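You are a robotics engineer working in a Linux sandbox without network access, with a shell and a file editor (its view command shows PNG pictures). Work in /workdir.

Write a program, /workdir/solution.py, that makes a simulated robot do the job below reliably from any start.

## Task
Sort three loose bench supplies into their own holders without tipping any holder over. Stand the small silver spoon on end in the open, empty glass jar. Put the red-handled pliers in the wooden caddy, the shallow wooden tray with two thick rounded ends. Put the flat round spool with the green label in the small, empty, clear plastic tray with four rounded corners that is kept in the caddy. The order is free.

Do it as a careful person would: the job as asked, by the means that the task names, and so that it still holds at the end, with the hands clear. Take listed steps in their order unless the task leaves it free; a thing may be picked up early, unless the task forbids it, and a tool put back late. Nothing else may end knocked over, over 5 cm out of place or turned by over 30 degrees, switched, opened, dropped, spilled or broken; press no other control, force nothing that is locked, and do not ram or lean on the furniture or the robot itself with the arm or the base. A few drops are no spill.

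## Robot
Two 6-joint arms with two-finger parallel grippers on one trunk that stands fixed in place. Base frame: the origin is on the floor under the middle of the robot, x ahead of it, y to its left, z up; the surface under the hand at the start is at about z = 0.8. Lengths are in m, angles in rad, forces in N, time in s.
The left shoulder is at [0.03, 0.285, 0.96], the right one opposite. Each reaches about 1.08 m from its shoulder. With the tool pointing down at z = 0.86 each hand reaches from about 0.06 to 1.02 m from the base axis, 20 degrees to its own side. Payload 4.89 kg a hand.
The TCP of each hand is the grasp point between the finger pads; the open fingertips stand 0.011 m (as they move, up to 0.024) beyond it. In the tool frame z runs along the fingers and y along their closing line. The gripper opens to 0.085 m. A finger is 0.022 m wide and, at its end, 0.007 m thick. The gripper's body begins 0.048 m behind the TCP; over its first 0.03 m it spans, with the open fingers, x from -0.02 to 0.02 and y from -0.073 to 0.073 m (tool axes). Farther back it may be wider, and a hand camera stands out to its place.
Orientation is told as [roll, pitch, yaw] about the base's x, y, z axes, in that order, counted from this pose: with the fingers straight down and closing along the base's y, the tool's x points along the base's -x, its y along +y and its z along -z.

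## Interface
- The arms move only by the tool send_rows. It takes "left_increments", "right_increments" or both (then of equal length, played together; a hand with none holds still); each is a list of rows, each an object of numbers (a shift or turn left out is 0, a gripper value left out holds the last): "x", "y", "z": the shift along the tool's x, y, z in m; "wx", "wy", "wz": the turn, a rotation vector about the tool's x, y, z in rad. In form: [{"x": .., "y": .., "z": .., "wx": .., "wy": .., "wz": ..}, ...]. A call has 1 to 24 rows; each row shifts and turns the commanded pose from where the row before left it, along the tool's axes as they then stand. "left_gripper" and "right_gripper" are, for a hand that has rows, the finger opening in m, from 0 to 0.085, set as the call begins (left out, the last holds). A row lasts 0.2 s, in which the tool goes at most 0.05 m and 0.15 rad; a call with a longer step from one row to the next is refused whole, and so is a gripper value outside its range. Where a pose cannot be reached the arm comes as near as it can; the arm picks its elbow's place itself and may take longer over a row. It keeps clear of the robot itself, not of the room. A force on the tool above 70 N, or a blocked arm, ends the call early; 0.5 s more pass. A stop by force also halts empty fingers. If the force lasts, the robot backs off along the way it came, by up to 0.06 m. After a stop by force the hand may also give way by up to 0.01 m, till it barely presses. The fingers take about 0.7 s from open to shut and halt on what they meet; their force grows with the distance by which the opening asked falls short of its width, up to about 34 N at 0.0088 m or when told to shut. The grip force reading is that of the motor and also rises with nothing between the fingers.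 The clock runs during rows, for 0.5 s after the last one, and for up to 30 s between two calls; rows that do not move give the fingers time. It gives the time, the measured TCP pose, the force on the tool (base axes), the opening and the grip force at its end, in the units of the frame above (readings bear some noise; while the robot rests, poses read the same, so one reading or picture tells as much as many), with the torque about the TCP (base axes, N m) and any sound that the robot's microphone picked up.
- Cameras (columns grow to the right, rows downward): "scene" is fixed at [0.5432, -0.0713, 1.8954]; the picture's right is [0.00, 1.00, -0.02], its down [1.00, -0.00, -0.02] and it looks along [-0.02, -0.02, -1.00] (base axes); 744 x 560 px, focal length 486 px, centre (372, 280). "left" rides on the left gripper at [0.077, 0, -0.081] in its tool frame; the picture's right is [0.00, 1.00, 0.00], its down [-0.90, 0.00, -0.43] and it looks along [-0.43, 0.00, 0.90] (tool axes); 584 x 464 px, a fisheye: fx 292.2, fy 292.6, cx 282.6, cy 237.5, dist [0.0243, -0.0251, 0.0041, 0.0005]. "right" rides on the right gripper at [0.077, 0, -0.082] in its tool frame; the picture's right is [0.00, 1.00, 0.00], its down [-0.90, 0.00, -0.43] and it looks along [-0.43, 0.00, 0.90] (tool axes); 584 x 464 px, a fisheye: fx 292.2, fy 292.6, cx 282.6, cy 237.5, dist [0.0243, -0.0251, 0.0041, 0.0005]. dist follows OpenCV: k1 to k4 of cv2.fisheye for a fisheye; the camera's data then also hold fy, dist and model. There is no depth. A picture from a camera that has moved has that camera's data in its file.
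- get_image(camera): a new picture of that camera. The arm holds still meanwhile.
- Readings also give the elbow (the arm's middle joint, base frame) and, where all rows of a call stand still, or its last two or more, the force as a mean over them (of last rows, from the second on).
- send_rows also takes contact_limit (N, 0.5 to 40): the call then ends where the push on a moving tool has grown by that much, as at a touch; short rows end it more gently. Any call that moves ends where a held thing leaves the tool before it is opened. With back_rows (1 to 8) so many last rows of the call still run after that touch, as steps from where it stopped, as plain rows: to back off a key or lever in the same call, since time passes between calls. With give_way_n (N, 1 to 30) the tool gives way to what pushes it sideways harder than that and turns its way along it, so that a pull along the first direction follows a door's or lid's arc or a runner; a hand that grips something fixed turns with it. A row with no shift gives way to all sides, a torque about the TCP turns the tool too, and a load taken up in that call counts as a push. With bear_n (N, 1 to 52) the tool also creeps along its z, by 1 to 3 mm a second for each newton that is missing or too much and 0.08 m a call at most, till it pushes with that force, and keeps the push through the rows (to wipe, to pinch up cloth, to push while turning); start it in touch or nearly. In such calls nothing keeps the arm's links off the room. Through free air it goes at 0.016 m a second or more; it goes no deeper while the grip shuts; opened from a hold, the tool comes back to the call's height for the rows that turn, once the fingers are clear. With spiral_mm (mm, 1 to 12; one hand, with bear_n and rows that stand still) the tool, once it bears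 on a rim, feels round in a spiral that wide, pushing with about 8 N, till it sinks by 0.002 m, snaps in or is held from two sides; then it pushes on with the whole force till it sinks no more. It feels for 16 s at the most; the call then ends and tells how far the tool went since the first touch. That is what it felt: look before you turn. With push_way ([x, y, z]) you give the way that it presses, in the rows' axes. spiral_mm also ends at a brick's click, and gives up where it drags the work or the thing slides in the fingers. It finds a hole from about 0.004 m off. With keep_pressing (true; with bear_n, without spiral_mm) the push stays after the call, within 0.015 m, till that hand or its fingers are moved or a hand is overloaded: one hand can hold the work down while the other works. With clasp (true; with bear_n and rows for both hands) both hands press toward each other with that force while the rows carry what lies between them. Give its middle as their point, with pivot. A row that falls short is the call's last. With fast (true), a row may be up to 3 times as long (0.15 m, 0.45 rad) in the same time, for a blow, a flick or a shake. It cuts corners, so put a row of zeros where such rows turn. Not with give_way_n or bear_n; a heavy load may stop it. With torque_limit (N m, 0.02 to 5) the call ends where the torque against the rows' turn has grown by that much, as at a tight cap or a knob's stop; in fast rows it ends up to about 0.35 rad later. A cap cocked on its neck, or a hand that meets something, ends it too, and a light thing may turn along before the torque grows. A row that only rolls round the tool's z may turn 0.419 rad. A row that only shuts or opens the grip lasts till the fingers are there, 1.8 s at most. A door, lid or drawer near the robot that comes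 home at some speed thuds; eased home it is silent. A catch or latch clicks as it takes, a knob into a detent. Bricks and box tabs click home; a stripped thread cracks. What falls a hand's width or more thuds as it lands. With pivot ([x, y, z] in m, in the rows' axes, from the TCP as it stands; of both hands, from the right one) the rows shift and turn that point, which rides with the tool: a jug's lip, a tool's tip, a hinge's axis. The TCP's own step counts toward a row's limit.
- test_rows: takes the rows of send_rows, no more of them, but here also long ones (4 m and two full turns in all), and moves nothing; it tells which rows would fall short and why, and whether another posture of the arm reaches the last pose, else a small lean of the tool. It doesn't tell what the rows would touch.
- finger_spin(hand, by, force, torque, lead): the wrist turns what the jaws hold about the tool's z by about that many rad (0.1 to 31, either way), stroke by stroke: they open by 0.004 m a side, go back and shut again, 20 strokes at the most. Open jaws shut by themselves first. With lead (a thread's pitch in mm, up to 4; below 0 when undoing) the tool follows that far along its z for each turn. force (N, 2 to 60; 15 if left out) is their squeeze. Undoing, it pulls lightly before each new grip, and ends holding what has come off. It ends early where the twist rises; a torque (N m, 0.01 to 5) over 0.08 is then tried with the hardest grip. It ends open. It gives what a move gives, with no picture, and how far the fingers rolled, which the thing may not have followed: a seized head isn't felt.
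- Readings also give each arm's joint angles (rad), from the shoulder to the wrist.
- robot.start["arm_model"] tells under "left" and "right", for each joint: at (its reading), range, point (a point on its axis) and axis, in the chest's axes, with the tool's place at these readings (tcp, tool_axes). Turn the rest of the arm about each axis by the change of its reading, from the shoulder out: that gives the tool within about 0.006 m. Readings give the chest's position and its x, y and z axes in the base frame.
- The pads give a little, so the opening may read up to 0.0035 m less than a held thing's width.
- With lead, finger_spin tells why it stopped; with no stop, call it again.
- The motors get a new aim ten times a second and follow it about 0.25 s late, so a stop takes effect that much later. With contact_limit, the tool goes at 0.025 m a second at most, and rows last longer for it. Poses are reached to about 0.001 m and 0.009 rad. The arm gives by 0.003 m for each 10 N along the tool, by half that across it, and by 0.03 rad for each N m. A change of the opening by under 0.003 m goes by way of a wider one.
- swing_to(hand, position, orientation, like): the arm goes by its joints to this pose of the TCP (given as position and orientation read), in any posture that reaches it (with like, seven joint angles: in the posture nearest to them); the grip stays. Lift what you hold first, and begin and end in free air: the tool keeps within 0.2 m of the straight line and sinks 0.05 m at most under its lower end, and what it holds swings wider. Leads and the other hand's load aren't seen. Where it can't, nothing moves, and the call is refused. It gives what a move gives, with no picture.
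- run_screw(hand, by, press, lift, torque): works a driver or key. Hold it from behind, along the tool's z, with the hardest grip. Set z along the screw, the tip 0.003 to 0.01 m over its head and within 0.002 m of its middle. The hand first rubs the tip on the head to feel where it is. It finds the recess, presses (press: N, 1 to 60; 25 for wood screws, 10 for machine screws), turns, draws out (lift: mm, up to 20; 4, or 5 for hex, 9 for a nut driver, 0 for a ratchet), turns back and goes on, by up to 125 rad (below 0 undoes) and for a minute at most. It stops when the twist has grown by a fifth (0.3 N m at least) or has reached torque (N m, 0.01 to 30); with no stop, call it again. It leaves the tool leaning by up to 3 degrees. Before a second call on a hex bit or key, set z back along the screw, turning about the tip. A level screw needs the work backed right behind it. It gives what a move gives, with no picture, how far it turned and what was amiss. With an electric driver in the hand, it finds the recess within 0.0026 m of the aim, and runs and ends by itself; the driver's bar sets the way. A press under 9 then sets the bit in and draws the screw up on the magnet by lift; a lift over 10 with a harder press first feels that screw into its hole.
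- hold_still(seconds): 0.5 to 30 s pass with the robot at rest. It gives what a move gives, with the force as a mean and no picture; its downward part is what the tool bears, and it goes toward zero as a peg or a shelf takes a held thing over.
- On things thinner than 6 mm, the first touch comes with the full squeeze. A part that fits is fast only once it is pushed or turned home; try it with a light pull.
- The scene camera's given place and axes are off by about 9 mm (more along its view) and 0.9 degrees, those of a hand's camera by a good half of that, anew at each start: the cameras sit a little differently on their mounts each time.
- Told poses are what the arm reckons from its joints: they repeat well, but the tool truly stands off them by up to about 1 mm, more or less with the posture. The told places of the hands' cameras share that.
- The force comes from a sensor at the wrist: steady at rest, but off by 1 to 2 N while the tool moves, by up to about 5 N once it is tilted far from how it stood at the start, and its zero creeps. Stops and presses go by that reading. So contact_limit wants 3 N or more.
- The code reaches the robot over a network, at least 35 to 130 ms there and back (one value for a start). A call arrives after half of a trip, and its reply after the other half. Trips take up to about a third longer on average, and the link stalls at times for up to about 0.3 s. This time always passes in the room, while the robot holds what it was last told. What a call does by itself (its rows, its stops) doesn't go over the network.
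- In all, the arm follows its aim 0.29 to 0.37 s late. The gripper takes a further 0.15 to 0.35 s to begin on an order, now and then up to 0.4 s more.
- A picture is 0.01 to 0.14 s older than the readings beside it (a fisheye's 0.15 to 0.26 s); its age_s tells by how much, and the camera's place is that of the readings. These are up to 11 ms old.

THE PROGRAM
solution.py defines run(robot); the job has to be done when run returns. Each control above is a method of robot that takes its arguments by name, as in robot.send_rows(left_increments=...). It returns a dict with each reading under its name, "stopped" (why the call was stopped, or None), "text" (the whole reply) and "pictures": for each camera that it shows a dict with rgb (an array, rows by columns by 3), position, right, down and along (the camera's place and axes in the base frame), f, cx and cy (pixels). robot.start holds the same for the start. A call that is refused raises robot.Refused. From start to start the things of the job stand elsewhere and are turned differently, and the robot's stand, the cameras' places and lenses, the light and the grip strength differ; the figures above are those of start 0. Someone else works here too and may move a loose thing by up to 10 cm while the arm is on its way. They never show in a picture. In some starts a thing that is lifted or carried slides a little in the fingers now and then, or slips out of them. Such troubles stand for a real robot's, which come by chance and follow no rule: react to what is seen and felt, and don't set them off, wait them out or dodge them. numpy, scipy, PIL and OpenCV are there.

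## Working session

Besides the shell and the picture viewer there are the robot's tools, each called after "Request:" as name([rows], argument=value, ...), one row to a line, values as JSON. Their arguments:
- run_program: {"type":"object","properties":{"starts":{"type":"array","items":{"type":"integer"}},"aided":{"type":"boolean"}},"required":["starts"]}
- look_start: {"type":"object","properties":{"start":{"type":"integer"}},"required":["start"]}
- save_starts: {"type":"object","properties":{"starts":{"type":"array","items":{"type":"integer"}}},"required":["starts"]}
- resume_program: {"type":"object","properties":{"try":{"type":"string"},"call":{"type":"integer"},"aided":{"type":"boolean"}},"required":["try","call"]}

Start 0 reads:
clock: 0.0
left_position: [0.5324, 0.1759, 1.1689]
left_orientation: [0.0, 0.0, 0.0]
left_contact_force: [0.0, 0.0, 0.0]
left_wrist_torque: [0.0, 0.0, 0.0]
left_width: 0.0853
left_grip_force: 0.1
left_joint angles: [0.222, 0.056, 0.0, 1.449, 1.503, 1.571, 0.223]
left_elbow: [0.0811, 0.408, 1.384]
right_position: [0.5716, -0.2884, 1.0906]
right_orientation: [0.0, 0.0, 0.0]
right_contact_force: [0.0, 0.0, 0.0]
right_wrist_torque: [0.0, 0.0, 0.0]
right_width: 0.0853
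right_grip_force: 0.1
right_joint angles: [-0.005, 0.052, 0.0, 1.649, 1.703, 1.571, -0.005]
right_elbow: [0.083, -0.4131, 1.384]
chest position: [-0.0001, -0.0001, 0.96]
chest axes: [[1.0, 0.0, 0.0], [0.0, 1.0, 0.0], [0.0, 0.0, 1.0]]
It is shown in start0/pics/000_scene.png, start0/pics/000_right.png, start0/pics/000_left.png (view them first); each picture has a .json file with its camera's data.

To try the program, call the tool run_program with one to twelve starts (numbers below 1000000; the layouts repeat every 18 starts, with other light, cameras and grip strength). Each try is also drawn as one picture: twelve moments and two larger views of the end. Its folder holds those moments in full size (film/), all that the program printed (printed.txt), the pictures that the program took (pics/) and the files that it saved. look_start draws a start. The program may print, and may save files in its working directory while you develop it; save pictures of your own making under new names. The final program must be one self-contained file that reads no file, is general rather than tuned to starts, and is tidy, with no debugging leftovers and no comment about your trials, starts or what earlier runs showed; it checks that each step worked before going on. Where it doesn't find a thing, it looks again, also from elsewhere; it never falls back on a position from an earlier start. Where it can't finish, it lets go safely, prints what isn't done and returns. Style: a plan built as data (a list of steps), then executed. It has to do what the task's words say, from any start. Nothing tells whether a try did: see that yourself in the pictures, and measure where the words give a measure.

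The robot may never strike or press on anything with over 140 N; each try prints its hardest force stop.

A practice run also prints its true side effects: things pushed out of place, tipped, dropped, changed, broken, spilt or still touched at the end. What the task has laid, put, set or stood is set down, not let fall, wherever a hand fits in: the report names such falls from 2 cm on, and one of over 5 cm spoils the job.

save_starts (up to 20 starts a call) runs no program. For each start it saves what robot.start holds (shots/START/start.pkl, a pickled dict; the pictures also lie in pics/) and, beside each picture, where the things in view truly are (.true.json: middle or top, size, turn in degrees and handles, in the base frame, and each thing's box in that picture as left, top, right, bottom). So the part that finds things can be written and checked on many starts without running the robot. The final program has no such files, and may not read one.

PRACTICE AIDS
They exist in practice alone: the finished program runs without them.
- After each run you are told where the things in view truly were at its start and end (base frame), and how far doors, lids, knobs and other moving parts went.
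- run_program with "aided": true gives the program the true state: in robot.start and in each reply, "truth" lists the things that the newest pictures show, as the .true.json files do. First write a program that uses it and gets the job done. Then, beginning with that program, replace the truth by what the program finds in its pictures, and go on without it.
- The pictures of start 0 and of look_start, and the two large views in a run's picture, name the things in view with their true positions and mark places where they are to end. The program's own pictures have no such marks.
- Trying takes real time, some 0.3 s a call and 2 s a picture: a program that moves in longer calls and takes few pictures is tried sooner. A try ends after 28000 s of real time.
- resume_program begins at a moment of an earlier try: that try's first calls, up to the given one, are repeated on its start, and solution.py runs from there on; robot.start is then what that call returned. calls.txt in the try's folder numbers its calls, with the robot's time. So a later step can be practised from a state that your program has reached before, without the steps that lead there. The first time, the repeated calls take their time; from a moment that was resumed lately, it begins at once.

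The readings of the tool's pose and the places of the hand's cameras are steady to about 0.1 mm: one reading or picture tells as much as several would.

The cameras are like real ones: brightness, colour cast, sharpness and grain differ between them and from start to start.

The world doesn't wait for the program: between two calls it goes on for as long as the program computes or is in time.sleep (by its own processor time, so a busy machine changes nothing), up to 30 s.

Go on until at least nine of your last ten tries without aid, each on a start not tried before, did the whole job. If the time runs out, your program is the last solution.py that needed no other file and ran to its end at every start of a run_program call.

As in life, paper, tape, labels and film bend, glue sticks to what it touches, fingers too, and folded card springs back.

```bash
cd /workdir; ls -laR . | head -50; cat start0/pics/*.json; nproc; free -g; python3 -c "import cv2,scipy,numpy;print(cv2.__version__,scipy.__version__,numpy.__version__)"; pip list 2>/dev/null
```

```text
.:
total 16
drwxr-xr-x  4 agent agent 4096 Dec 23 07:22 .
drwxr-xr-x 22 root  root  4096 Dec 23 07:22 ..
drwxr-xr-x  2 agent agent 4096 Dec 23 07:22 pics
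drwxr-xr-x  3 agent agent 4096 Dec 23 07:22 start0

./pics:
total 8
drwxr-xr-x 2 agent agent 4096 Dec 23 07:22 .
drwxr-xr-x 4 agent agent 4096 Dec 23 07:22 ..

./start0:
total 12
drwxr-xr-x 3 agent agent 4096 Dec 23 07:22 .
drwxr-xr-x 4 agent agent 4096 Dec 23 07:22 ..
drwxr-xr-x 2 agent agent 4096 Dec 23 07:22 pics

./start0/pics:
total 1464
drwxr-xr-x 2 agent agent   4096 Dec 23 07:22 .
drwxr-xr-x 3 agent agent   4096 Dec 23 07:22 ..
-rw-r--r-- 1 agent agent    271 Jan  1  1970 000_left.json
-rw-r--r-- 1 agent agent 363896 Jan  1  1970 000_left.png
-rw-r--r-- 1 agent agent    270 Jan  1  1970 000_right.json
-rw-r--r-- 1 agent agent 394299 Jan  1  1970 000_right.png
-rw-r--r-- 1 agent agent    198 Jan  1  1970 000_scene.json
-rw-r--r-- 1 agent agent 714243 Jan  1  1970 000_scene.png
{"position": [0.4556, 0.1754, 1.2493], "right": [-0.0003, 1.0, 0.0003], "down": [0.9022, 0.0002, 0.4314], "along": [0.4314, 0.0004, -0.9022], "f": 292.2, "cx": 282.6, "cy": 237.5, "fy": 292.6, "dist": [0.0243, -0.0251, 0.0041, 0.0005], "model": "fisheye", "age_s": 0.243}{"position": [0.494, -0.288, 1.1722], "right": [0.0002, 1.0, 0.0002], "down": [0.9024, -0.0003, 0.4309], "along": [0.4309, 0.0001, -0.9024], "f": 292.2, "cx": 282.6, "cy": 237.5, "fy": 292.6, "dist": [0.0243, -0.0251, 0.0041, 0.0005], "model": "fisheye", "age_s": 0.194}{"position": [0.5432, -0.0713, 1.8954], "right": [0.0, 0.9998, -0.018], "down": [0.9997, -0.0004, -0.0225], "along": [-0.0225, -0.018, -0.9996], "f": 486.5, "cx": 372.0, "cy": 280.0, "age_s": 0.114}2
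               total        used        free      shared  buff/cache   available
Mem:               3           0           3           0           0           3
Swap:              0           0           0
4.12.0 1.16.1 2.3.5
```

View /workdir/start0/pics/000_scene.png

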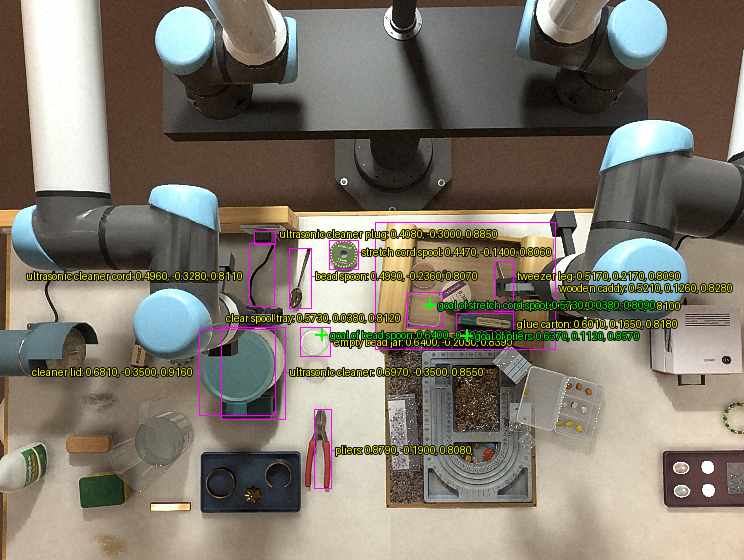

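View /workdir/start0/pics/000_left.png

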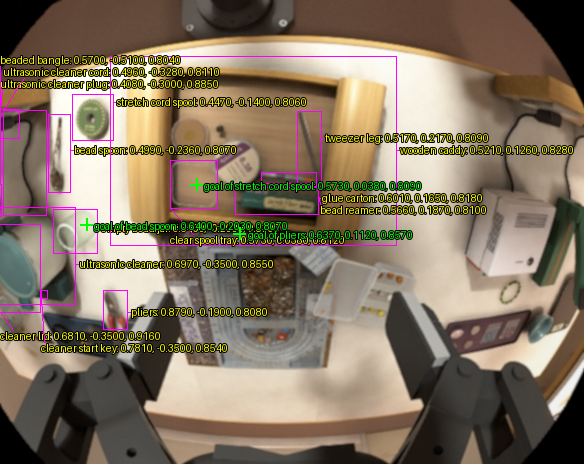

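View /workdir/start0/pics/000_right.png

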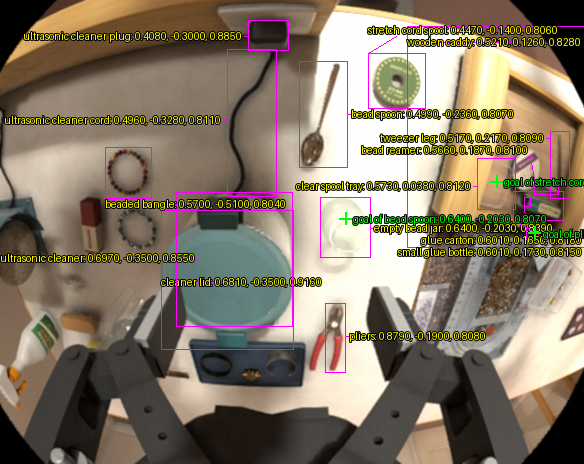

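Request:
save_starts(starts=[0,1,2,3,4,5,6,7,8,9,10,11,12,13,14,15,16,17])

```text
shots/0: start.pkl, pics/000_scene.true.json, pics/000_right.true.json, pics/000_left.true.json
shots/1: start.pkl, pics/000_scene.true.json, pics/000_right.true.json, pics/000_left.true.json
shots/2: start.pkl, pics/000_scene.true.json, pics/000_right.true.json, pics/000_left.true.json
shots/3: start.pkl, pics/000_scene.true.json, pics/000_right.true.json, pics/000_left.true.json
shots/4: start.pkl, pics/000_scene.true.json, pics/000_right.true.json, pics/000_left.true.json
shots/5: start.pkl, pics/000_scene.true.json, pics/000_right.true.json, pics/000_left.true.json
shots/6: start.pkl, pics/000_scene.true.json, pics/000_right.true.json, pics/000_left.true.json
shots/7: start.pkl, pics/000_scene.true.json, pics/000_right.true.json, pics/000_left.true.json
shots/8: start.pkl, pics/000_scene.true.json, pics/000_right.true.json, pics/000_left.true.json
shots/9: start.pkl, pics/000_scene.true.json, pics/000_right.true.json, pics/000_left.true.json
shots/10: start.pkl, pics/000_scene.true.json, pics/000_right.true.json, pics/000_left.true.json
shots/11: start.pkl, pics/000_scene.true.json, pics/000_right.true.json, pics/000_left.true.json
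shots/12: start.pkl, pics/000_scene.true.json, pics/000_right.true.json, pics/000_left.true.json
shots/13: start.pkl, pics/000_scene.true.json, pics/000_right.true.json, pics/000_left.true.json
shots/14: start.pkl, pics/000_scene.true.json, pics/000_right.true.json, pics/000_left.true.json
shots/15: start.pkl, pics/000_scene.true.json, pics/000_right.true.json, pics/000_left.true.json
shots/16: start.pkl, pics/000_scene.true.json, pics/000_right.true.json, pics/000_left.true.json
shots/17: start.pkl, pics/000_scene.true.json, pics/000_right.true.json, pics/000_left.true.json
```

```bash
cd /workdir; ls -R shots/0; cat shots/0/pics/000_scene.true.json; python3 -c "
import pickle
d=pickle.load(open('shots/0/start.pkl','rb'))
for k,v in d.items():
    if k!='pictures': print(k,v)
for k,v in d['pictures'].items(): print(k,{a:(b if a!='rgb' else b.shape) for a,b in v.items()})
"
```

```text
shots/0:
pics
start.pkl

shots/0/pics:
000_left.json
000_left.png
000_left.true.json
000_right.json
000_right.png
000_right.true.json
000_scene.json
000_scene.png
000_scene.true.json
{"time_s": 0.0, "things": [{"name": "bead spoon", "centre": [0.499, -0.236, 0.807], "size": [0.14, 0.029, 0.014], "yaw": -15.0, "tilt": 0, "foot_top_z": [0.8, 0.814], "handles": [[0.48, -0.231, 0.807]], "box": [289, 248, 311, 308]}, {"name": "empty bead jar", "centre": [0.64, -0.203, 0.839], "size": [0.06, 0.06, 0.078], "yaw": 142.0, "tilt": 0, "foot_top_z": [0.8, 0.878], "box": [300, 327, 330, 356]}, {"name": "pliers", "centre": [0.879, -0.19, 0.808], "size": [0.173, 0.04, 0.016], "yaw": 176.0, "tilt": 1, "foot_top_z": [0.798, 0.817], "handles": [[0.918, -0.2, 0.807]], "box": [314, 409, 331, 488]}, {"name": "wooden caddy", "centre": [0.521, 0.126, 0.828], "size": [0.367, 0.239, 0.056], "yaw": 83.0, "tilt":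 0, "foot_top_z": [0.8, 0.856], "box": [375, 222, 555, 349]}, {"name": "stretch cord spool", "centre": [0.447, -0.14, 0.806], "size": [0.065, 0.065, 0.012], "yaw": 78.0, "tilt": 0, "foot_top_z": [0.8, 0.812], "box": [329, 240, 358, 269]}, {"name": "clear spool tray", "centre": [0.573, 0.038, 0.812], "size": [0.073, 0.071, 0.013], "yaw": 83.0, "tilt": 0, "foot_top_z": [0.805, 0.818], "box": [407, 292, 442, 327]}, {"name": "cleaner lid", "centre": [0.681, -0.35, 0.916], "handles": [[0.772, -0.35, 0.915]], "moves": "turns", "axis": [0.0, -1.0, 0.0], "pivot": [0.596, -0.35, 0.915], "now": -0.0, "shut_open": [0.0, 100.0], "box": [199, 329, 275, 415]}, {"name": "ultrasonic cleaner plug", "centre": [0.408, -0.3, 0.885], "size": [0.036, 0.04, 0.043], "yaw": 90.0, "tilt": 90, "foot_top_z": [0.865, 0.905], "box": [254, 231, 275, 244]}, {"name": "ultrasonic cleaner", "centre": [0.697, -0.35, 0.855], "size": [0.152, 0.21, 0.11], "yaw": 90.0, "tilt": 0, "foot_top_z": [0.8, 0.91], "box": [221, 327, 285, 419]}, {"name": "ultrasonic cleaner cord", "centre": [0.496, -0.328, 0.811], "corners": [[0.418, -0.302, 0.841], [0.603, -0.35, 0.82], [0.603, -0.35, 0.82], [0.421, -0.299, 0.82]], "top_z": 0.855, "box": [249, 243, 274, 306]}, {"name": "cleaner start key", "centre": [0.781, -0.35, 0.854], "handles": [[0.781, -0.35, 0.855]], "moves": "slides", "axis": [0.0, 0.0, -1.0], "now": -0.0, "shut_open": [0.0, 0.002]}, {"name": "glue carton", "centre": [0.601, 0.165, 0.818], "size": [0.125, 0.024, 0.026], "yaw": 83.0, "tilt": 0, "foot_top_z": [0.805, 0.831], "box": [456, 313, 513, 330]}, {"name": "small glue bottle", "centre": [0.601, 0.173, 0.815], "size": [0.018, 0.018, 0.074], "yaw": 160.0, "tilt": 89, "foot_top_z": [0.805, 0.824]}, {"name": "bead reamer", "centre": [0.566, 0.187, 0.81], "size":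 [0.085, 0.009, 0.009], "yaw": 82.0, "tilt": 0, "foot_top_z": [0.805, 0.814], "box": [472, 302, 510, 309]}, {"name": "tweezer leg", "centre": [0.517, 0.217, 0.809], "handles": [[0.532, 0.221, 0.81]], "moves": "turns", "axis": [-0.27, 0.96, 0.0], "pivot": [0.466, 0.202, 0.806], "now": -0.0, "shut_open": [0.0, 2.0], "box": [495, 261, 513, 311]}, {"name": "beaded bangle", "centre": [0.57, -0.51, 0.804], "size": [0.07, 0.07, 0.008], "yaw": 90.0, "tilt": 0, "foot_top_z": [0.8, 0.808]}]}stopped None
text clock: 0.0
left_position: [0.5324, 0.1759, 1.1689]
left_orientation: [0.0, 0.0, 0.0]
left_contact_force: [0.0, 0.0, 0.0]
left_wrist_torque: [0.0, 0.0, 0.0]
left_width: 0.0853
left_grip_force: 0.1
left_joint angles: [0.222, 0.056, 0.0, 1.449, 1.503, 1.571, 0.223]
left_elbow: [0.0811, 0.408, 1.384]
right_position: [0.5716, -0.2884, 1.0906]
right_orientation: [0.0, 0.0, 0.0]
right_contact_force: [0.0, 0.0, 0.0]
right_wrist_torque: [0.0, 0.0, 0.0]
right_width: 0.0853
right_grip_force: 0.1
right_joint angles: [-0.005, 0.052, 0.0, 1.649, 1.703, 1.571, -0.005]
right_elbow: [0.083, -0.4131, 1.384]
chest position: [-0.0001, -0.0001, 0.96]
chest axes: [[1.0, 0.0, 0.0], [0.0, 1.0, 0.0], [0.0, 0.0, 1.0]]
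clock 0.0
left_position [0.5324, 0.1759, 1.1689]
left_orientation [0.0, 0.0, 0.0]
left_contact_force [0.0, 0.0, 0.0]
left_wrist_torque [0.0, 0.0, 0.0]
left_width 0.0853
left_grip_force 0.1
left_joint angles [0.222, 0.056, 0.0, 1.449, 1.503, 1.571, 0.223]
left_elbow [0.0811, 0.408, 1.384]
right_position [0.5716, -0.2884, 1.0906]
right_orientation [0.0, 0.0, 0.0]
right_contact_force [0.0, 0.0, 0.0]
right_wrist_torque [0.0, 0.0, 0.0]
right_width 0.0853
right_grip_force 0.1
right_joint angles [-0.005, 0.052, 0.0, 1.649, 1.703, 1.571, -0.005]
right_elbow [0.083, -0.4131, 1.384]
chest position [-0.0001, -0.0001, 0.96]
chest axes [[1.0, 0.0, 0.0], [0.0, 1.0, 0.0], [0.0, 0.0, 1.0]]
arm_model {'left': {'at': [0.22235, 0.05498, 0.0, 1.44827, 1.5036, 1.57097, 0.2227], 'range': [[-2.96706, 2.96706], [-1.65806, 1.95477], [0.0, 0.0], [0.03491, 2.86234], [-1.15192, 4.76475], [-2.96706, 2.96706], [-3.05433, 3.05433]], 'point': [[0.06, 0.42, 0.0], [0.0296, 0.2854, 0.0], [0.0296, 0.2854, 0.0], [0.0813, 0.408, 0.4244], [0.4627, 0.3217, 0.4508], [0.4347, 0.1979, 0.4508], [0.5323, 0.1758, 0.3508]], 'axis': [[0.0, 0.0, -1.0], [0.2206, 0.9754, 0.0], [0.0, 0.0, 0.0], [0.2206, 0.9754, 0.0], [-0.2206, -0.9754, 0.0], [0.9754, -0.2206, 0.0002], [-0.0003, -0.0002, 1.0]], 'slides': [False, False, False, False, False, False, False], 'tcp': [0.5323, 0.1758, 0.2088], 'tool_axes': [[-1.0, -0.0003, -0.0003], [-0.0003, 1.0, 0.0002], [0.0003, 0.0002, -1.0]]}, 'right': {'at': [-0.00471, 0.05288, 0.0, 1.65003, 1.70292, 1.57045, -0.00454], 'range': [[-2.96706, 2.96706], [-1.65806, 1.95477], [0.0, 0.0], [0.03491, 2.86234], [-1.15192, 4.76475], [-2.96706, 2.96706], [-3.05433, 3.05433]], 'point': [[0.06, -0.42, 0.0], [0.0607, -0.282, 0.0], [0.0607, -0.282, 0.0], [0.0825, -0.4131, 0.4244], [0.4711, -0.415, 0.3727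], [0.4717, -0.288, 0.3727], [0.5717, -0.2884, 0.2727]], 'axis': [[0.0, 0.0, 1.0], [0.0048, 1.0, 0.0], [0.0, 0.0, 0.0], [0.0048, 1.0, 0.0], [-0.0048, -1.0, 0.0], [-1.0, 0.0048, 0.0002], [-0.0002, 0.0003, -1.0]], 'slides': [False, False, False, False, False, False, False], 'tcp': [0.5717, -0.2884, 0.1306], 'tool_axes': [[-1.0, 0.0002, 0.0002], [0.0002, 1.0, 0.0003], [-0.0002, 0.0003, -1.0]]}}
scene {'position': array([ 0.5432, -0.0713,  1.8954]), 'right': array([ 0.    ,  0.9998, -0.018 ]), 'down': array([ 9.997e-01, -4.000e-04, -2.250e-02]), 'along': array([-0.0225, -0.018 , -0.9996]), 'f': 486.5, 'cx': 372.0, 'cy': 280.0, 'age_s': 0.114, 'rgb': (560, 744, 3)}
right {'position': array([ 0.494 , -0.288 ,  1.1722]), 'right': array([2.e-04, 1.e+00, 2.e-04]), 'down': array([ 9.024e-01, -3.000e-04,  4.309e-01]), 'along': array([ 4.309e-01,  1.000e-04, -9.024e-01]), 'f': 292.2, 'cx': 282.6, 'cy': 237.5, 'fy': 292.6, 'dist': array([ 0.0243, -0.0251,  0.0041,  0.0005]), 'model': 'fisheye', 'age_s': 0.194, 'rgb': (464, 584, 3)}
left {'position': array([0.4556, 0.1754, 1.2493]), 'right': array([-3.e-04,  1.e+00,  3.e-04]), 'down': array([9.022e-01, 2.000e-04, 4.314e-01]), 'along': array([ 4.314e-01,  4.000e-04, -9.022e-01]), 'f': 292.2, 'cx': 282.6, 'cy': 237.5, 'fy': 292.6, 'dist': array([ 0.0243, -0.0251,  0.0041,  0.0005]), 'model': 'fisheye', 'age_s': 0.243, 'rgb': (464, 584, 3)}
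```

```bash
cd /workdir; cat > tab.py <<'E'
import json,pickle,sys,glob
for s in (map(int,sys.argv[1:]) if len(sys.argv)>1 else range(18)):
    T={}
    for c in ['scene','left','right']:
        for t in json.load(open(f'shots/{s}/pics/000_{c}.true.json'))['things']:
            T.setdefault(t['name'],t)
    d=pickle.load(open(f'shots/{s}/start.pkl','rb'))
    print('---',s,d['left_position'],d['right_position'],d['pictures']['scene']['position'],d['pictures']['scene']['f'],d['chest position'])
    for n,t in T.items():
        if n in ['bead spoon','empty bead jar','pliers','wooden caddy','stretch cord spool','clear spool tray','ultrasonic cleaner']:
            print('  ',n,t['centre'],t.get('size'),t.get('yaw'),t.get('foot_top_z'),t.get('handles',''))
    print('   others',[n for n in T if n not in ['bead spoon','empty bead jar','pliers','wooden caddy','stretch cord spool','clear spool tray','ultrasonic cleaner']])
E
python3 tab.py
python3 - <<'E'
from PIL import Image
for g in range(5):
    W=Image.new('RGB',(1488,1120))
    for i in range(4):
        s=g*4+i
        if s<18: W.paste(Image.open(f'/workdir/shots/{s}/pics/000_scene.png'),((i%2)*744,(i//2)*560))
    W.save(f'/tmp/m{g}.png')
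E
```

```text
--- 0 [0.5324, 0.1759, 1.1689] [0.5716, -0.2884, 1.0906] [ 0.5432 -0.0713  1.8954] 486.5 [-0.0001, -0.0001, 0.96]
   bead spoon [0.499, -0.236, 0.807] [0.14, 0.029, 0.014] -15.0 [0.8, 0.814] [[0.48, -0.231, 0.807]]
   empty bead jar [0.64, -0.203, 0.839] [0.06, 0.06, 0.078] 142.0 [0.8, 0.878] 
   pliers [0.879, -0.19, 0.808] [0.173, 0.04, 0.016] 176.0 [0.798, 0.817] [[0.918, -0.2, 0.807]]
   wooden caddy [0.521, 0.126, 0.828] [0.367, 0.239, 0.056] 83.0 [0.8, 0.856] 
   stretch cord spool [0.447, -0.14, 0.806] [0.065, 0.065, 0.012] 78.0 [0.8, 0.812] 
   clear spool tray [0.573, 0.038, 0.812] [0.073, 0.071, 0.013] 83.0 [0.805, 0.818] 
   ultrasonic cleaner [0.697, -0.35, 0.855] [0.152, 0.21, 0.11] 90.0 [0.8, 0.91] 
   others ['cleaner lid', 'ultrasonic cleaner plug', 'ultrasonic cleaner cord', 'cleaner start key', 'glue carton', 'small glue bottle', 'bead reamer', 'tweezer leg', 'beaded bangle']
--- 1 [0.5458, 0.1254, 1.0988] [0.5839, -0.3753, 1.1889] [0.7743 0.2706 1.8278] 740.8 [-0.0001, -0.0001, 0.9601]
   bead spoon [0.455, -0.198, 0.807] [0.14, 0.029, 0.014] -13.0 [0.8, 0.814] [[0.436, -0.194, 0.807]]
   empty bead jar [0.798, -0.191, 0.839] [0.06, 0.06, 0.078] 20.0 [0.8, 0.878] 
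   pliers [0.924, -0.104, 0.808] [0.173, 0.04, 0.016] 7.0 [0.798, 0.817] [[0.883, -0.102, 0.807]]
   wooden caddy [0.571, 0.126, 0.828] [0.367, 0.239, 0.056] 83.0 [0.8, 0.856] 
   stretch cord spool [0.621, -0.159, 0.806] [0.065, 0.065, 0.012] 177.0 [0.8, 0.812] 
   clear spool tray [0.623, 0.038, 0.812] [0.073, 0.071, 0.013] 83.0 [0.805, 0.818] 
   others ['beading wire spool', 'spool plug', 'clear thread spool', 'bead reamer', 'glue carton', 'tweezer leg', 'steel tweezers', 'cleaner lid', 'ultrasonic cleaner plug', 'needle case cap']
--- 2 [0.5962, 0.1823, 1.1129] [0.4971, -0.2596, 1.1906] [ 0.2957 -0.1696  1.8933] 549.6 [-0.0002, 0.0001, 0.96]
   bead spoon [0.288, -0.143, 0.807] [0.14, 0.029, 0.014] 116.0 [0.8, 0.814] [[0.297, -0.16, 0.807]]
   empty bead jar [0.471, -0.133, 0.839] [0.06, 0.06, 0.078] -52.0 [0.8, 0.878] 
   pliers [0.802, -0.052, 0.808] [0.173, 0.04, 0.016] 8.0 [0.798, 0.817] [[0.761, -0.051, 0.807]]
   wooden caddy [0.371, 0.176, 0.828] [0.367, 0.239, 0.056] 83.0 [0.8, 0.856] 
   stretch cord spool [0.581, -0.124, 0.806] [0.065, 0.065, 0.012] -77.0 [0.8, 0.812] 
   clear spool tray [0.423, 0.088, 0.812] [0.073, 0.071, 0.013] 83.0 [0.805, 0.818] 
   others ['cleaner lid', 'teardrop blank', 'leaf charm', 'tangle of findings', 'tangle of chain', 'crystal slider bead']
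--- 3 [0.6635, 0.31, 1.0929] [0.578, -0.2162, 1.1429] [ 0.3486 -0.0074  1.94  ] 540.9 [0.0001, 0.0001, 0.96]
   bead spoon [0.409, -0.054, 0.807] [0.14, 0.029, 0.014] 176.0 [0.8, 0.814] [[0.428, -0.055, 0.807]]
   empty bead jar [0.62, -0.121, 0.839] [0.06, 0.06, 0.078] -15.0 [0.8, 0.878] 
   pliers [0.92, -0.079, 0.808] [0.173, 0.04, 0.016] 131.0 [0.798, 0.817] [[0.941, -0.115, 0.807]]
   wooden caddy [0.521, 0.176, 0.828] [0.367, 0.239, 0.056] 83.0 [0.8, 0.856] 
   stretch cord spool [0.509, -0.159, 0.806] [0.065, 0.065, 0.012] -53.0 [0.8, 0.812] 
   clear spool tray [0.573, 0.088, 0.812] [0.073, 0.071, 0.013] 83.0 [0.805, 0.818] 
   others ['cleaner lid', 'marked zip packet', 'square glass bead', 'bead box lid', 'glue carton', 'tangle of findings', 'leaf charm', 'ultrasonic cleaner plug', 'empty earring card']
--- 4 [0.5373, 0.1607, 1.1591] [0.4995, -0.2543, 1.1715] [0.5182 0.0929 1.9188] 549.7 [0.0001, -0.0001, 0.96]
   bead spoon [0.275, -0.148, 0.807] [0.14, 0.029, 0.014] -42.0 [0.8, 0.814] [[0.261, -0.135, 0.807]]
   empty bead jar [0.411, -0.181, 0.839] [0.06, 0.06, 0.078] 0.0 [0.8, 0.878] 
   pliers [0.754, -0.071, 0.808] [0.173, 0.04, 0.016] -21.0 [0.798, 0.817] [[0.719, -0.05, 0.807]]
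   wooden caddy [0.371, 0.176, 0.828] [0.367, 0.239, 0.056] 83.0 [0.8, 0.856] 
   stretch cord spool [0.453, -0.09, 0.806] [0.065, 0.065, 0.012] -138.0 [0.8, 0.812] 
   clear spool tray [0.423, 0.088, 0.812] [0.073, 0.071, 0.013] 83.0 [0.805, 0.818] 
   ultrasonic cleaner [0.547, -0.3, 0.855] [0.152, 0.21, 0.11] 90.0 [0.8, 0.91] 
   others ['cleaner lid', 'cleaner start key', 'leaf charm', 'teardrop blank', 'tangle of chain', 'glue carton', 'tangle of findings']
--- 5 [0.5127, 0.2279, 1.1609] [0.6208, -0.258, 1.1152] [ 0.5194 -0.0217  1.9819] 618.6 [0.0001, -0.0, 0.96]
   bead spoon [0.333, -0.116, 0.807] [0.14, 0.029, 0.014] 117.0 [0.8, 0.814] [[0.342, -0.133, 0.807]]
   empty bead jar [0.597, -0.101, 0.839] [0.06, 0.06, 0.078] -67.0 [0.8, 0.878] 
   pliers [0.922, -0.078, 0.808] [0.173, 0.04, 0.016] 168.0 [0.798, 0.817] [[0.96, -0.094, 0.807]]
   wooden caddy [0.421, 0.226, 0.828] [0.367, 0.239, 0.056] 83.0 [0.8, 0.856] 
   stretch cord spool [0.471, -0.026, 0.806] [0.065, 0.065, 0.012] 112.0 [0.8, 0.812] 
   clear spool tray [0.473, 0.138, 0.812] [0.073, 0.071, 0.013] 83.0 [0.805, 0.818] 
   ultrasonic cleaner [0.597, -0.25, 0.855] [0.152, 0.21, 0.11] 90.0 [0.8, 0.91] 
   others ['cleaner lid', 'cleaner start key', 'water jug', 'glue carton', 'small glue bottle', 'beaded bangle', 'beading wire spool', 'bead reamer', 'leaf charm']
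--- 6 [0.5358, 0.1649, 1.1231] [0.4956, -0.262, 1.1737] [ 0.9182 -0.142   1.8845] 507.9 [0.0, -0.0, 0.9601]
   bead spoon [0.48, -0.1, 0.807] [0.14, 0.029, 0.014] 90.0 [0.8, 0.814] [[0.48, -0.119, 0.807]]
   empty bead jar [0.646, -0.158, 0.839] [0.06, 0.06, 0.078] 33.0 [0.8, 0.878] 
   pliers [0.966, -0.103, 0.808] [0.173, 0.04, 0.016] 146.0 [0.798, 0.817] [[0.996, -0.132, 0.807]]
   wooden caddy [0.571, 0.176, 0.828] [0.367, 0.239, 0.056] 83.0 [0.8, 0.856] 
   stretch cord spool [0.554, -0.146, 0.806] [0.065, 0.065, 0.012] -100.0 [0.8, 0.812] 
   clear spool tray [0.623, 0.088, 0.812] [0.073, 0.071, 0.013] 83.0 [0.805, 0.818] 
   others ['ultrasonic cleaner plug', 'spool plug', 'beading wire spool', 'clear thread spool', 'bead reamer', 'glue carton', 'tweezer leg', 'steel tweezers', 'cleaner lid', 'ultrasonic cleaner cord']
--- 7 [0.5286, 0.1874, 1.1261] [0.5798, -0.3192, 1.0947] [ 0.6973 -0.1958  1.9458] 568.1 [-0.0001, -0.0, 0.9601]
   bead spoon [0.444, -0.172, 0.807] [0.14, 0.029, 0.014] 162.0 [0.8, 0.814] [[0.463, -0.178, 0.807]]
   empty bead jar [0.57, -0.136, 0.839] [0.06, 0.06, 0.078] -161.0 [0.8, 0.878] 
   pliers [0.964, -0.154, 0.808] [0.173, 0.04, 0.016] 139.0 [0.798, 0.817] [[0.99, -0.186, 0.807]]
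   wooden caddy [0.521, 0.126, 0.828] [0.367, 0.239, 0.056] 83.0 [0.8, 0.856] 
   stretch cord spool [0.739, -0.186, 0.806] [0.065, 0.065, 0.012] -40.0 [0.8, 0.812] 
   clear spool tray [0.573, 0.038, 0.812] [0.073, 0.071, 0.013] 83.0 [0.805, 0.818] 
   ultrasonic cleaner [0.697, -0.35, 0.855] [0.152, 0.21, 0.11] 90.0 [0.8, 0.91] 
   others ['cleaner lid', 'ultrasonic cleaner plug', 'ultrasonic cleaner cord', 'cleaner start key', 'glue carton', 'bead reamer', 'tweezer leg', 'small glue bottle', 'steel tweezers']
--- 8 [0.5412, 0.144, 1.1181] [0.6251, -0.3672, 1.1222] [0.679  0.0751 1.8521] 769.3 [0.0, -0.0, 0.9601]
   bead spoon [0.499, -0.239, 0.807] [0.14, 0.029, 0.014] 87.0 [0.8, 0.814] [[0.498, -0.258, 0.807]]
   empty bead jar [0.788, -0.228, 0.839] [0.06, 0.06, 0.078] 0.0 [0.8, 0.878] 
   pliers [0.876, -0.135, 0.808] [0.173, 0.04, 0.016] 174.0 [0.798, 0.817] [[0.915, -0.147, 0.807]]
   wooden caddy [0.571, 0.076, 0.828] [0.367, 0.239, 0.056] 83.0 [0.8, 0.856] 
   stretch cord spool [0.603, -0.217, 0.806] [0.065, 0.065, 0.012] -20.0 [0.8, 0.812] 
   clear spool tray [0.623, -0.012, 0.812] [0.073, 0.071, 0.013] 83.0 [0.805, 0.818] 
   ultrasonic cleaner [0.747, -0.4, 0.855] [0.152, 0.21, 0.11] 90.0 [0.8, 0.91] 
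   others ['cleaner lid', 'ultrasonic cleaner plug', 'tweezer leg', 'steel tweezers', 'bead reamer', 'glue carton', 'beading wire spool', 'ultrasonic cleaner cord', 'small glue bottle']
--- 9 [0.5329, 0.1752, 1.1259] [0.5023, -0.2489, 1.0996] [ 0.6188 -0.1087  1.8794] 602.8 [0.0001, 0.0001, 0.96]
   bead spoon [0.433, -0.107, 0.807] [0.14, 0.029, 0.014] 98.0 [0.8, 0.814] [[0.436, -0.126, 0.807]]
   empty bead jar [0.563, -0.197, 0.839] [0.06, 0.06, 0.078] 51.0 [0.8, 0.878] 
   pliers [0.835, -0.077, 0.808] [0.173, 0.04, 0.016] -13.0 [0.798, 0.817] [[0.798, -0.06, 0.807]]
   wooden caddy [0.571, 0.176, 0.828] [0.367, 0.239, 0.056] 83.0 [0.8, 0.856] 
   stretch cord spool [0.58, -0.1, 0.806] [0.065, 0.065, 0.012] 90.0 [0.8, 0.812] 
   clear spool tray [0.623, 0.088, 0.812] [0.073, 0.071, 0.013] 83.0 [0.805, 0.818] 
   others ['ultrasonic cleaner plug', 'ultrasonic cleaner cord', 'cleaner lid', 'spool plug', 'beading wire spool', 'clear thread spool', 'bead reamer', 'tweezer leg', 'glue carton', 'steel tweezers']
--- 10 [0.5401, 0.1482, 1.1624] [0.5969, -0.2776, 1.1297] [-0.0081 -0.0168  2.1187] 769.3 [-0.0001, -0.0002, 0.96]
   bead spoon [0.331, -0.139, 0.807] [0.14, 0.029, 0.014] -60.0 [0.8, 0.814] [[0.321, -0.122, 0.807]]
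   empty bead jar [0.613, -0.164, 0.839] [0.06, 0.06, 0.078] -93.0 [0.8, 0.878] 
   pliers [0.619, -0.062, 0.808] [0.173, 0.04, 0.016] -6.0 [0.798, 0.817] [[0.58, -0.05, 0.807]]
   wooden caddy [0.371, 0.176, 0.828] [0.367, 0.239, 0.056] 83.0 [0.8, 0.856] 
   stretch cord spool [0.491, -0.158, 0.806] [0.065, 0.065, 0.012] 46.0 [0.8, 0.812] 
   clear spool tray [0.423, 0.088, 0.812] [0.073, 0.071, 0.013] 83.0 [0.805, 0.818] 
   ultrasonic cleaner [0.547, -0.3, 0.855] [0.152, 0.21, 0.11] 90.0 [0.8, 0.91] 
   others ['cleaner lid', 'cleaner start key', 'water jug', 'leaf charm', 'teardrop blank', 'tangle of chain', 'tangle of findings', 'silver cuff']
--- 11 [0.4674, 0.0813, 1.1497] [0.4843, -0.2819, 1.1495] [0.7496 0.2129 1.8248] 769.3 [-0.0002, -0.0, 0.96]
   bead spoon [0.482, -0.23, 0.807] [0.14, 0.029, 0.014] -165.0 [0.8, 0.814] [[0.501, -0.225, 0.807]]
   empty bead jar [0.661, -0.222, 0.839] [0.06, 0.06, 0.078] -110.0 [0.8, 0.878] 
   pliers [0.775, -0.145, 0.808] [0.173, 0.04, 0.016] 79.0 [0.798, 0.817] [[0.76, -0.184, 0.807]]
   wooden caddy [0.521, 0.126, 0.828] [0.367, 0.239, 0.056] 83.0 [0.8, 0.856] 
   stretch cord spool [0.439, -0.137, 0.806] [0.065, 0.065, 0.012] 35.0 [0.8, 0.812] 
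   clear spool tray [0.573, 0.038, 0.812] [0.073, 0.071, 0.013] 83.0 [0.805, 0.818] 
   others ['ultrasonic cleaner plug', 'cleaner lid', 'spool plug', 'ultrasonic cleaner cord', 'clear thread spool', 'beading wire spool', 'bead reamer', 'glue carton', 'tweezer leg', 'steel tweezers']
--- 12 [0.5082, 0.2367, 1.1701] [0.5279, -0.1878, 1.1725] [ 0.7319 -0.0206  1.8558] 534.5 [-0.0, 0.0001, 0.9601]
   bead spoon [0.43, -0.1, 0.807] [0.14, 0.029, 0.014] 90.0 [0.8, 0.814] [[0.43, -0.119, 0.807]]
   empty bead jar [0.627, -0.093, 0.839] [0.06, 0.06, 0.078] -68.0 [0.8, 0.878] 
   pliers [0.832, -0.027, 0.808] [0.173, 0.04, 0.016] -176.0 [0.798, 0.817] [[0.872, -0.033, 0.807]]
   wooden caddy [0.521, 0.176, 0.828] [0.367, 0.239, 0.056] 83.0 [0.8, 0.856] 
   stretch cord spool [0.516, -0.172, 0.806] [0.065, 0.065, 0.012] -108.0 [0.8, 0.812] 
   clear spool tray [0.573, 0.088, 0.812] [0.073, 0.071, 0.013] 83.0 [0.805, 0.818] 
   ultrasonic cleaner [0.697, -0.3, 0.855] [0.152, 0.21, 0.11] 90.0 [0.8, 0.91] 
   others ['ultrasonic cleaner plug', 'cleaner lid', 'tweezer leg', 'glue carton', 'bead reamer', 'steel tweezers', 'beading wire spool', 'spool plug', 'ultrasonic cleaner cord']
--- 13 [0.5989, 0.1962, 1.1318] [0.4753, -0.2976, 1.1882] [0.8498 0.0751 1.9204] 572.8 [-0.0, -0.0002, 0.96]
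   bead spoon [0.455, -0.148, 0.807] [0.14, 0.029, 0.014] 0.0 [0.8, 0.814] [[0.436, -0.148, 0.807]]
   empty bead jar [0.776, -0.208, 0.839] [0.06, 0.06, 0.078] 160.0 [0.8, 0.878] 
   pliers [1.024, -0.08, 0.808] [0.173, 0.04, 0.016] 5.0 [0.798, 0.817] [[0.983, -0.076, 0.807]]
   wooden caddy [0.571, 0.126, 0.828] [0.367, 0.239, 0.056] 83.0 [0.8, 0.856] 
   stretch cord spool [0.665, -0.187, 0.806] [0.065, 0.065, 0.012] 121.0 [0.8, 0.812] 
   clear spool tray [0.623, 0.038, 0.812] [0.073, 0.071, 0.013] 83.0 [0.805, 0.818] 
   others ['ultrasonic cleaner plug', 'glue carton', 'bead reamer', 'tweezer leg', 'steel tweezers', 'beading wire spool', 'spool plug', 'marked zip packet', 'clear thread spool', 'leaf charm']
--- 14 [0.4593, 0.1173, 1.1922] [0.5554, -0.3284, 1.195] [ 0.8874 -0.2317  1.8509] 512.3 [-0.0001, -0.0001, 0.9602]
   bead spoon [0.48, -0.15, 0.807] [0.14, 0.029, 0.014] 90.0 [0.8, 0.814] [[0.48, -0.169, 0.807]]
   empty bead jar [0.699, -0.13, 0.839] [0.06, 0.06, 0.078] -179.0 [0.8, 0.878] 
   pliers [0.945, -0.112, 0.808] [0.173, 0.04, 0.016] -29.0 [0.798, 0.817] [[0.913, -0.085, 0.807]]
   wooden caddy [0.571, 0.126, 0.828] [0.367, 0.239, 0.056] 83.0 [0.8, 0.856] 
   stretch cord spool [0.612, -0.162, 0.806] [0.065, 0.065, 0.012] -152.0 [0.8, 0.812] 
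   clear spool tray [0.623, 0.038, 0.812] [0.073, 0.071, 0.013] 83.0 [0.805, 0.818] 
   ultrasonic cleaner [0.747, -0.35, 0.855] [0.152, 0.21, 0.11] 90.0 [0.8, 0.91] 
   others ['ultrasonic cleaner plug', 'cleaner lid', 'ultrasonic cleaner cord', 'spool plug', 'clear thread spool', 'beading wire spool', 'tweezer leg', 'steel tweezers', 'bead reamer']
--- 15 [0.468, 0.0735, 1.1326] [0.5594, -0.4455, 1.1167] [ 0.9672 -0.0546  1.8126] 606.4 [0.0001, 0.0, 0.96]
   bead spoon [0.547, -0.163, 0.807] [0.14, 0.029, 0.014] -168.0 [0.8, 0.814] [[0.566, -0.159, 0.807]]
   empty bead jar [0.792, -0.197, 0.839] [0.06, 0.06, 0.078] -112.0 [0.8, 0.878] 
   pliers [0.914, -0.187, 0.808] [0.173, 0.04, 0.016] 120.0 [0.798, 0.817] [[0.928, -0.226, 0.807]]
   wooden caddy [0.571, 0.076, 0.828] [0.367, 0.239, 0.056] 83.0 [0.8, 0.856] 
   stretch cord spool [0.549, -0.262, 0.806] [0.065, 0.065, 0.012] -16.0 [0.8, 0.812] 
   clear spool tray [0.623, -0.012, 0.812] [0.073, 0.071, 0.013] 83.0 [0.805, 0.818] 
   ultrasonic cleaner [0.747, -0.4, 0.855] [0.152, 0.21, 0.11] 90.0 [0.8, 0.91] 
   others ['ultrasonic cleaner plug', 'cleaner lid', 'ultrasonic cleaner cord', 'spool plug', 'beaded bangle', 'clear thread spool', 'beading wire spool', 'tweezer leg', 'steel tweezers']
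--- 16 [0.547, 0.1242, 1.1149] [0.4742, -0.2984, 1.1649] [0.0083 0.0726 1.8011] 650.0 [-0.0, 0.0001, 0.9601]
   bead spoon [0.257, -0.101, 0.807] [0.14, 0.029, 0.014] 27.0 [0.8, 0.814] [[0.24, -0.11, 0.807]]
   empty bead jar [0.499, -0.142, 0.839] [0.06, 0.06, 0.078] 162.0 [0.8, 0.878] 
   pliers [0.604, -0.097, 0.808] [0.173, 0.04, 0.016] -87.0 [0.798, 0.817] [[0.61, -0.057, 0.807]]
   wooden caddy [0.371, 0.176, 0.828] [0.367, 0.239, 0.056] 83.0 [0.8, 0.856] 
   stretch cord spool [0.395, -0.141, 0.806] [0.065, 0.065, 0.012] 26.0 [0.8, 0.812] 
   clear spool tray [0.423, 0.088, 0.812] [0.073, 0.071, 0.013] 83.0 [0.805, 0.818] 
   others ['cleaner lid', 'teardrop blank', 'tangle of chain', 'leaf charm', 'tangle of findings', 'needle case cap', 'glue carton']
--- 17 [0.5209, 0.2066, 1.1622] [0.5193, -0.211, 1.1655] [ 0.3634 -0.0181  1.8545] 482.6 [0.0001, 0.0001, 0.9599]
   bead spoon [0.322, -0.204, 0.807] [0.14, 0.029, 0.014] -14.0 [0.8, 0.814] [[0.303, -0.199, 0.807]]
   empty bead jar [0.435, -0.079, 0.839] [0.06, 0.06, 0.078] 118.0 [0.8, 0.878] 
   pliers [0.646, -0.063, 0.808] [0.173, 0.04, 0.016] -171.0 [0.798, 0.817] [[0.687, -0.064, 0.807]]
   wooden caddy [0.371, 0.176, 0.828] [0.367, 0.239, 0.056] 83.0 [0.8, 0.856] 
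   stretch cord spool [0.309, -0.101, 0.806] [0.065, 0.065, 0.012] -98.0 [0.8, 0.812] 
   clear spool tray [0.423, 0.088, 0.812] [0.073, 0.071, 0.013] 83.0 [0.805, 0.818] 
   ultrasonic cleaner [0.547, -0.3, 0.855] [0.152, 0.21, 0.11] 90.0 [0.8, 0.91] 
   others ['cleaner lid', 'cleaner start key', 'glue carton', 'leaf charm', 'marked zip packet', 'tangle of chain', 'tangle of findings', 'square glass bead', 'teardrop blank']
```

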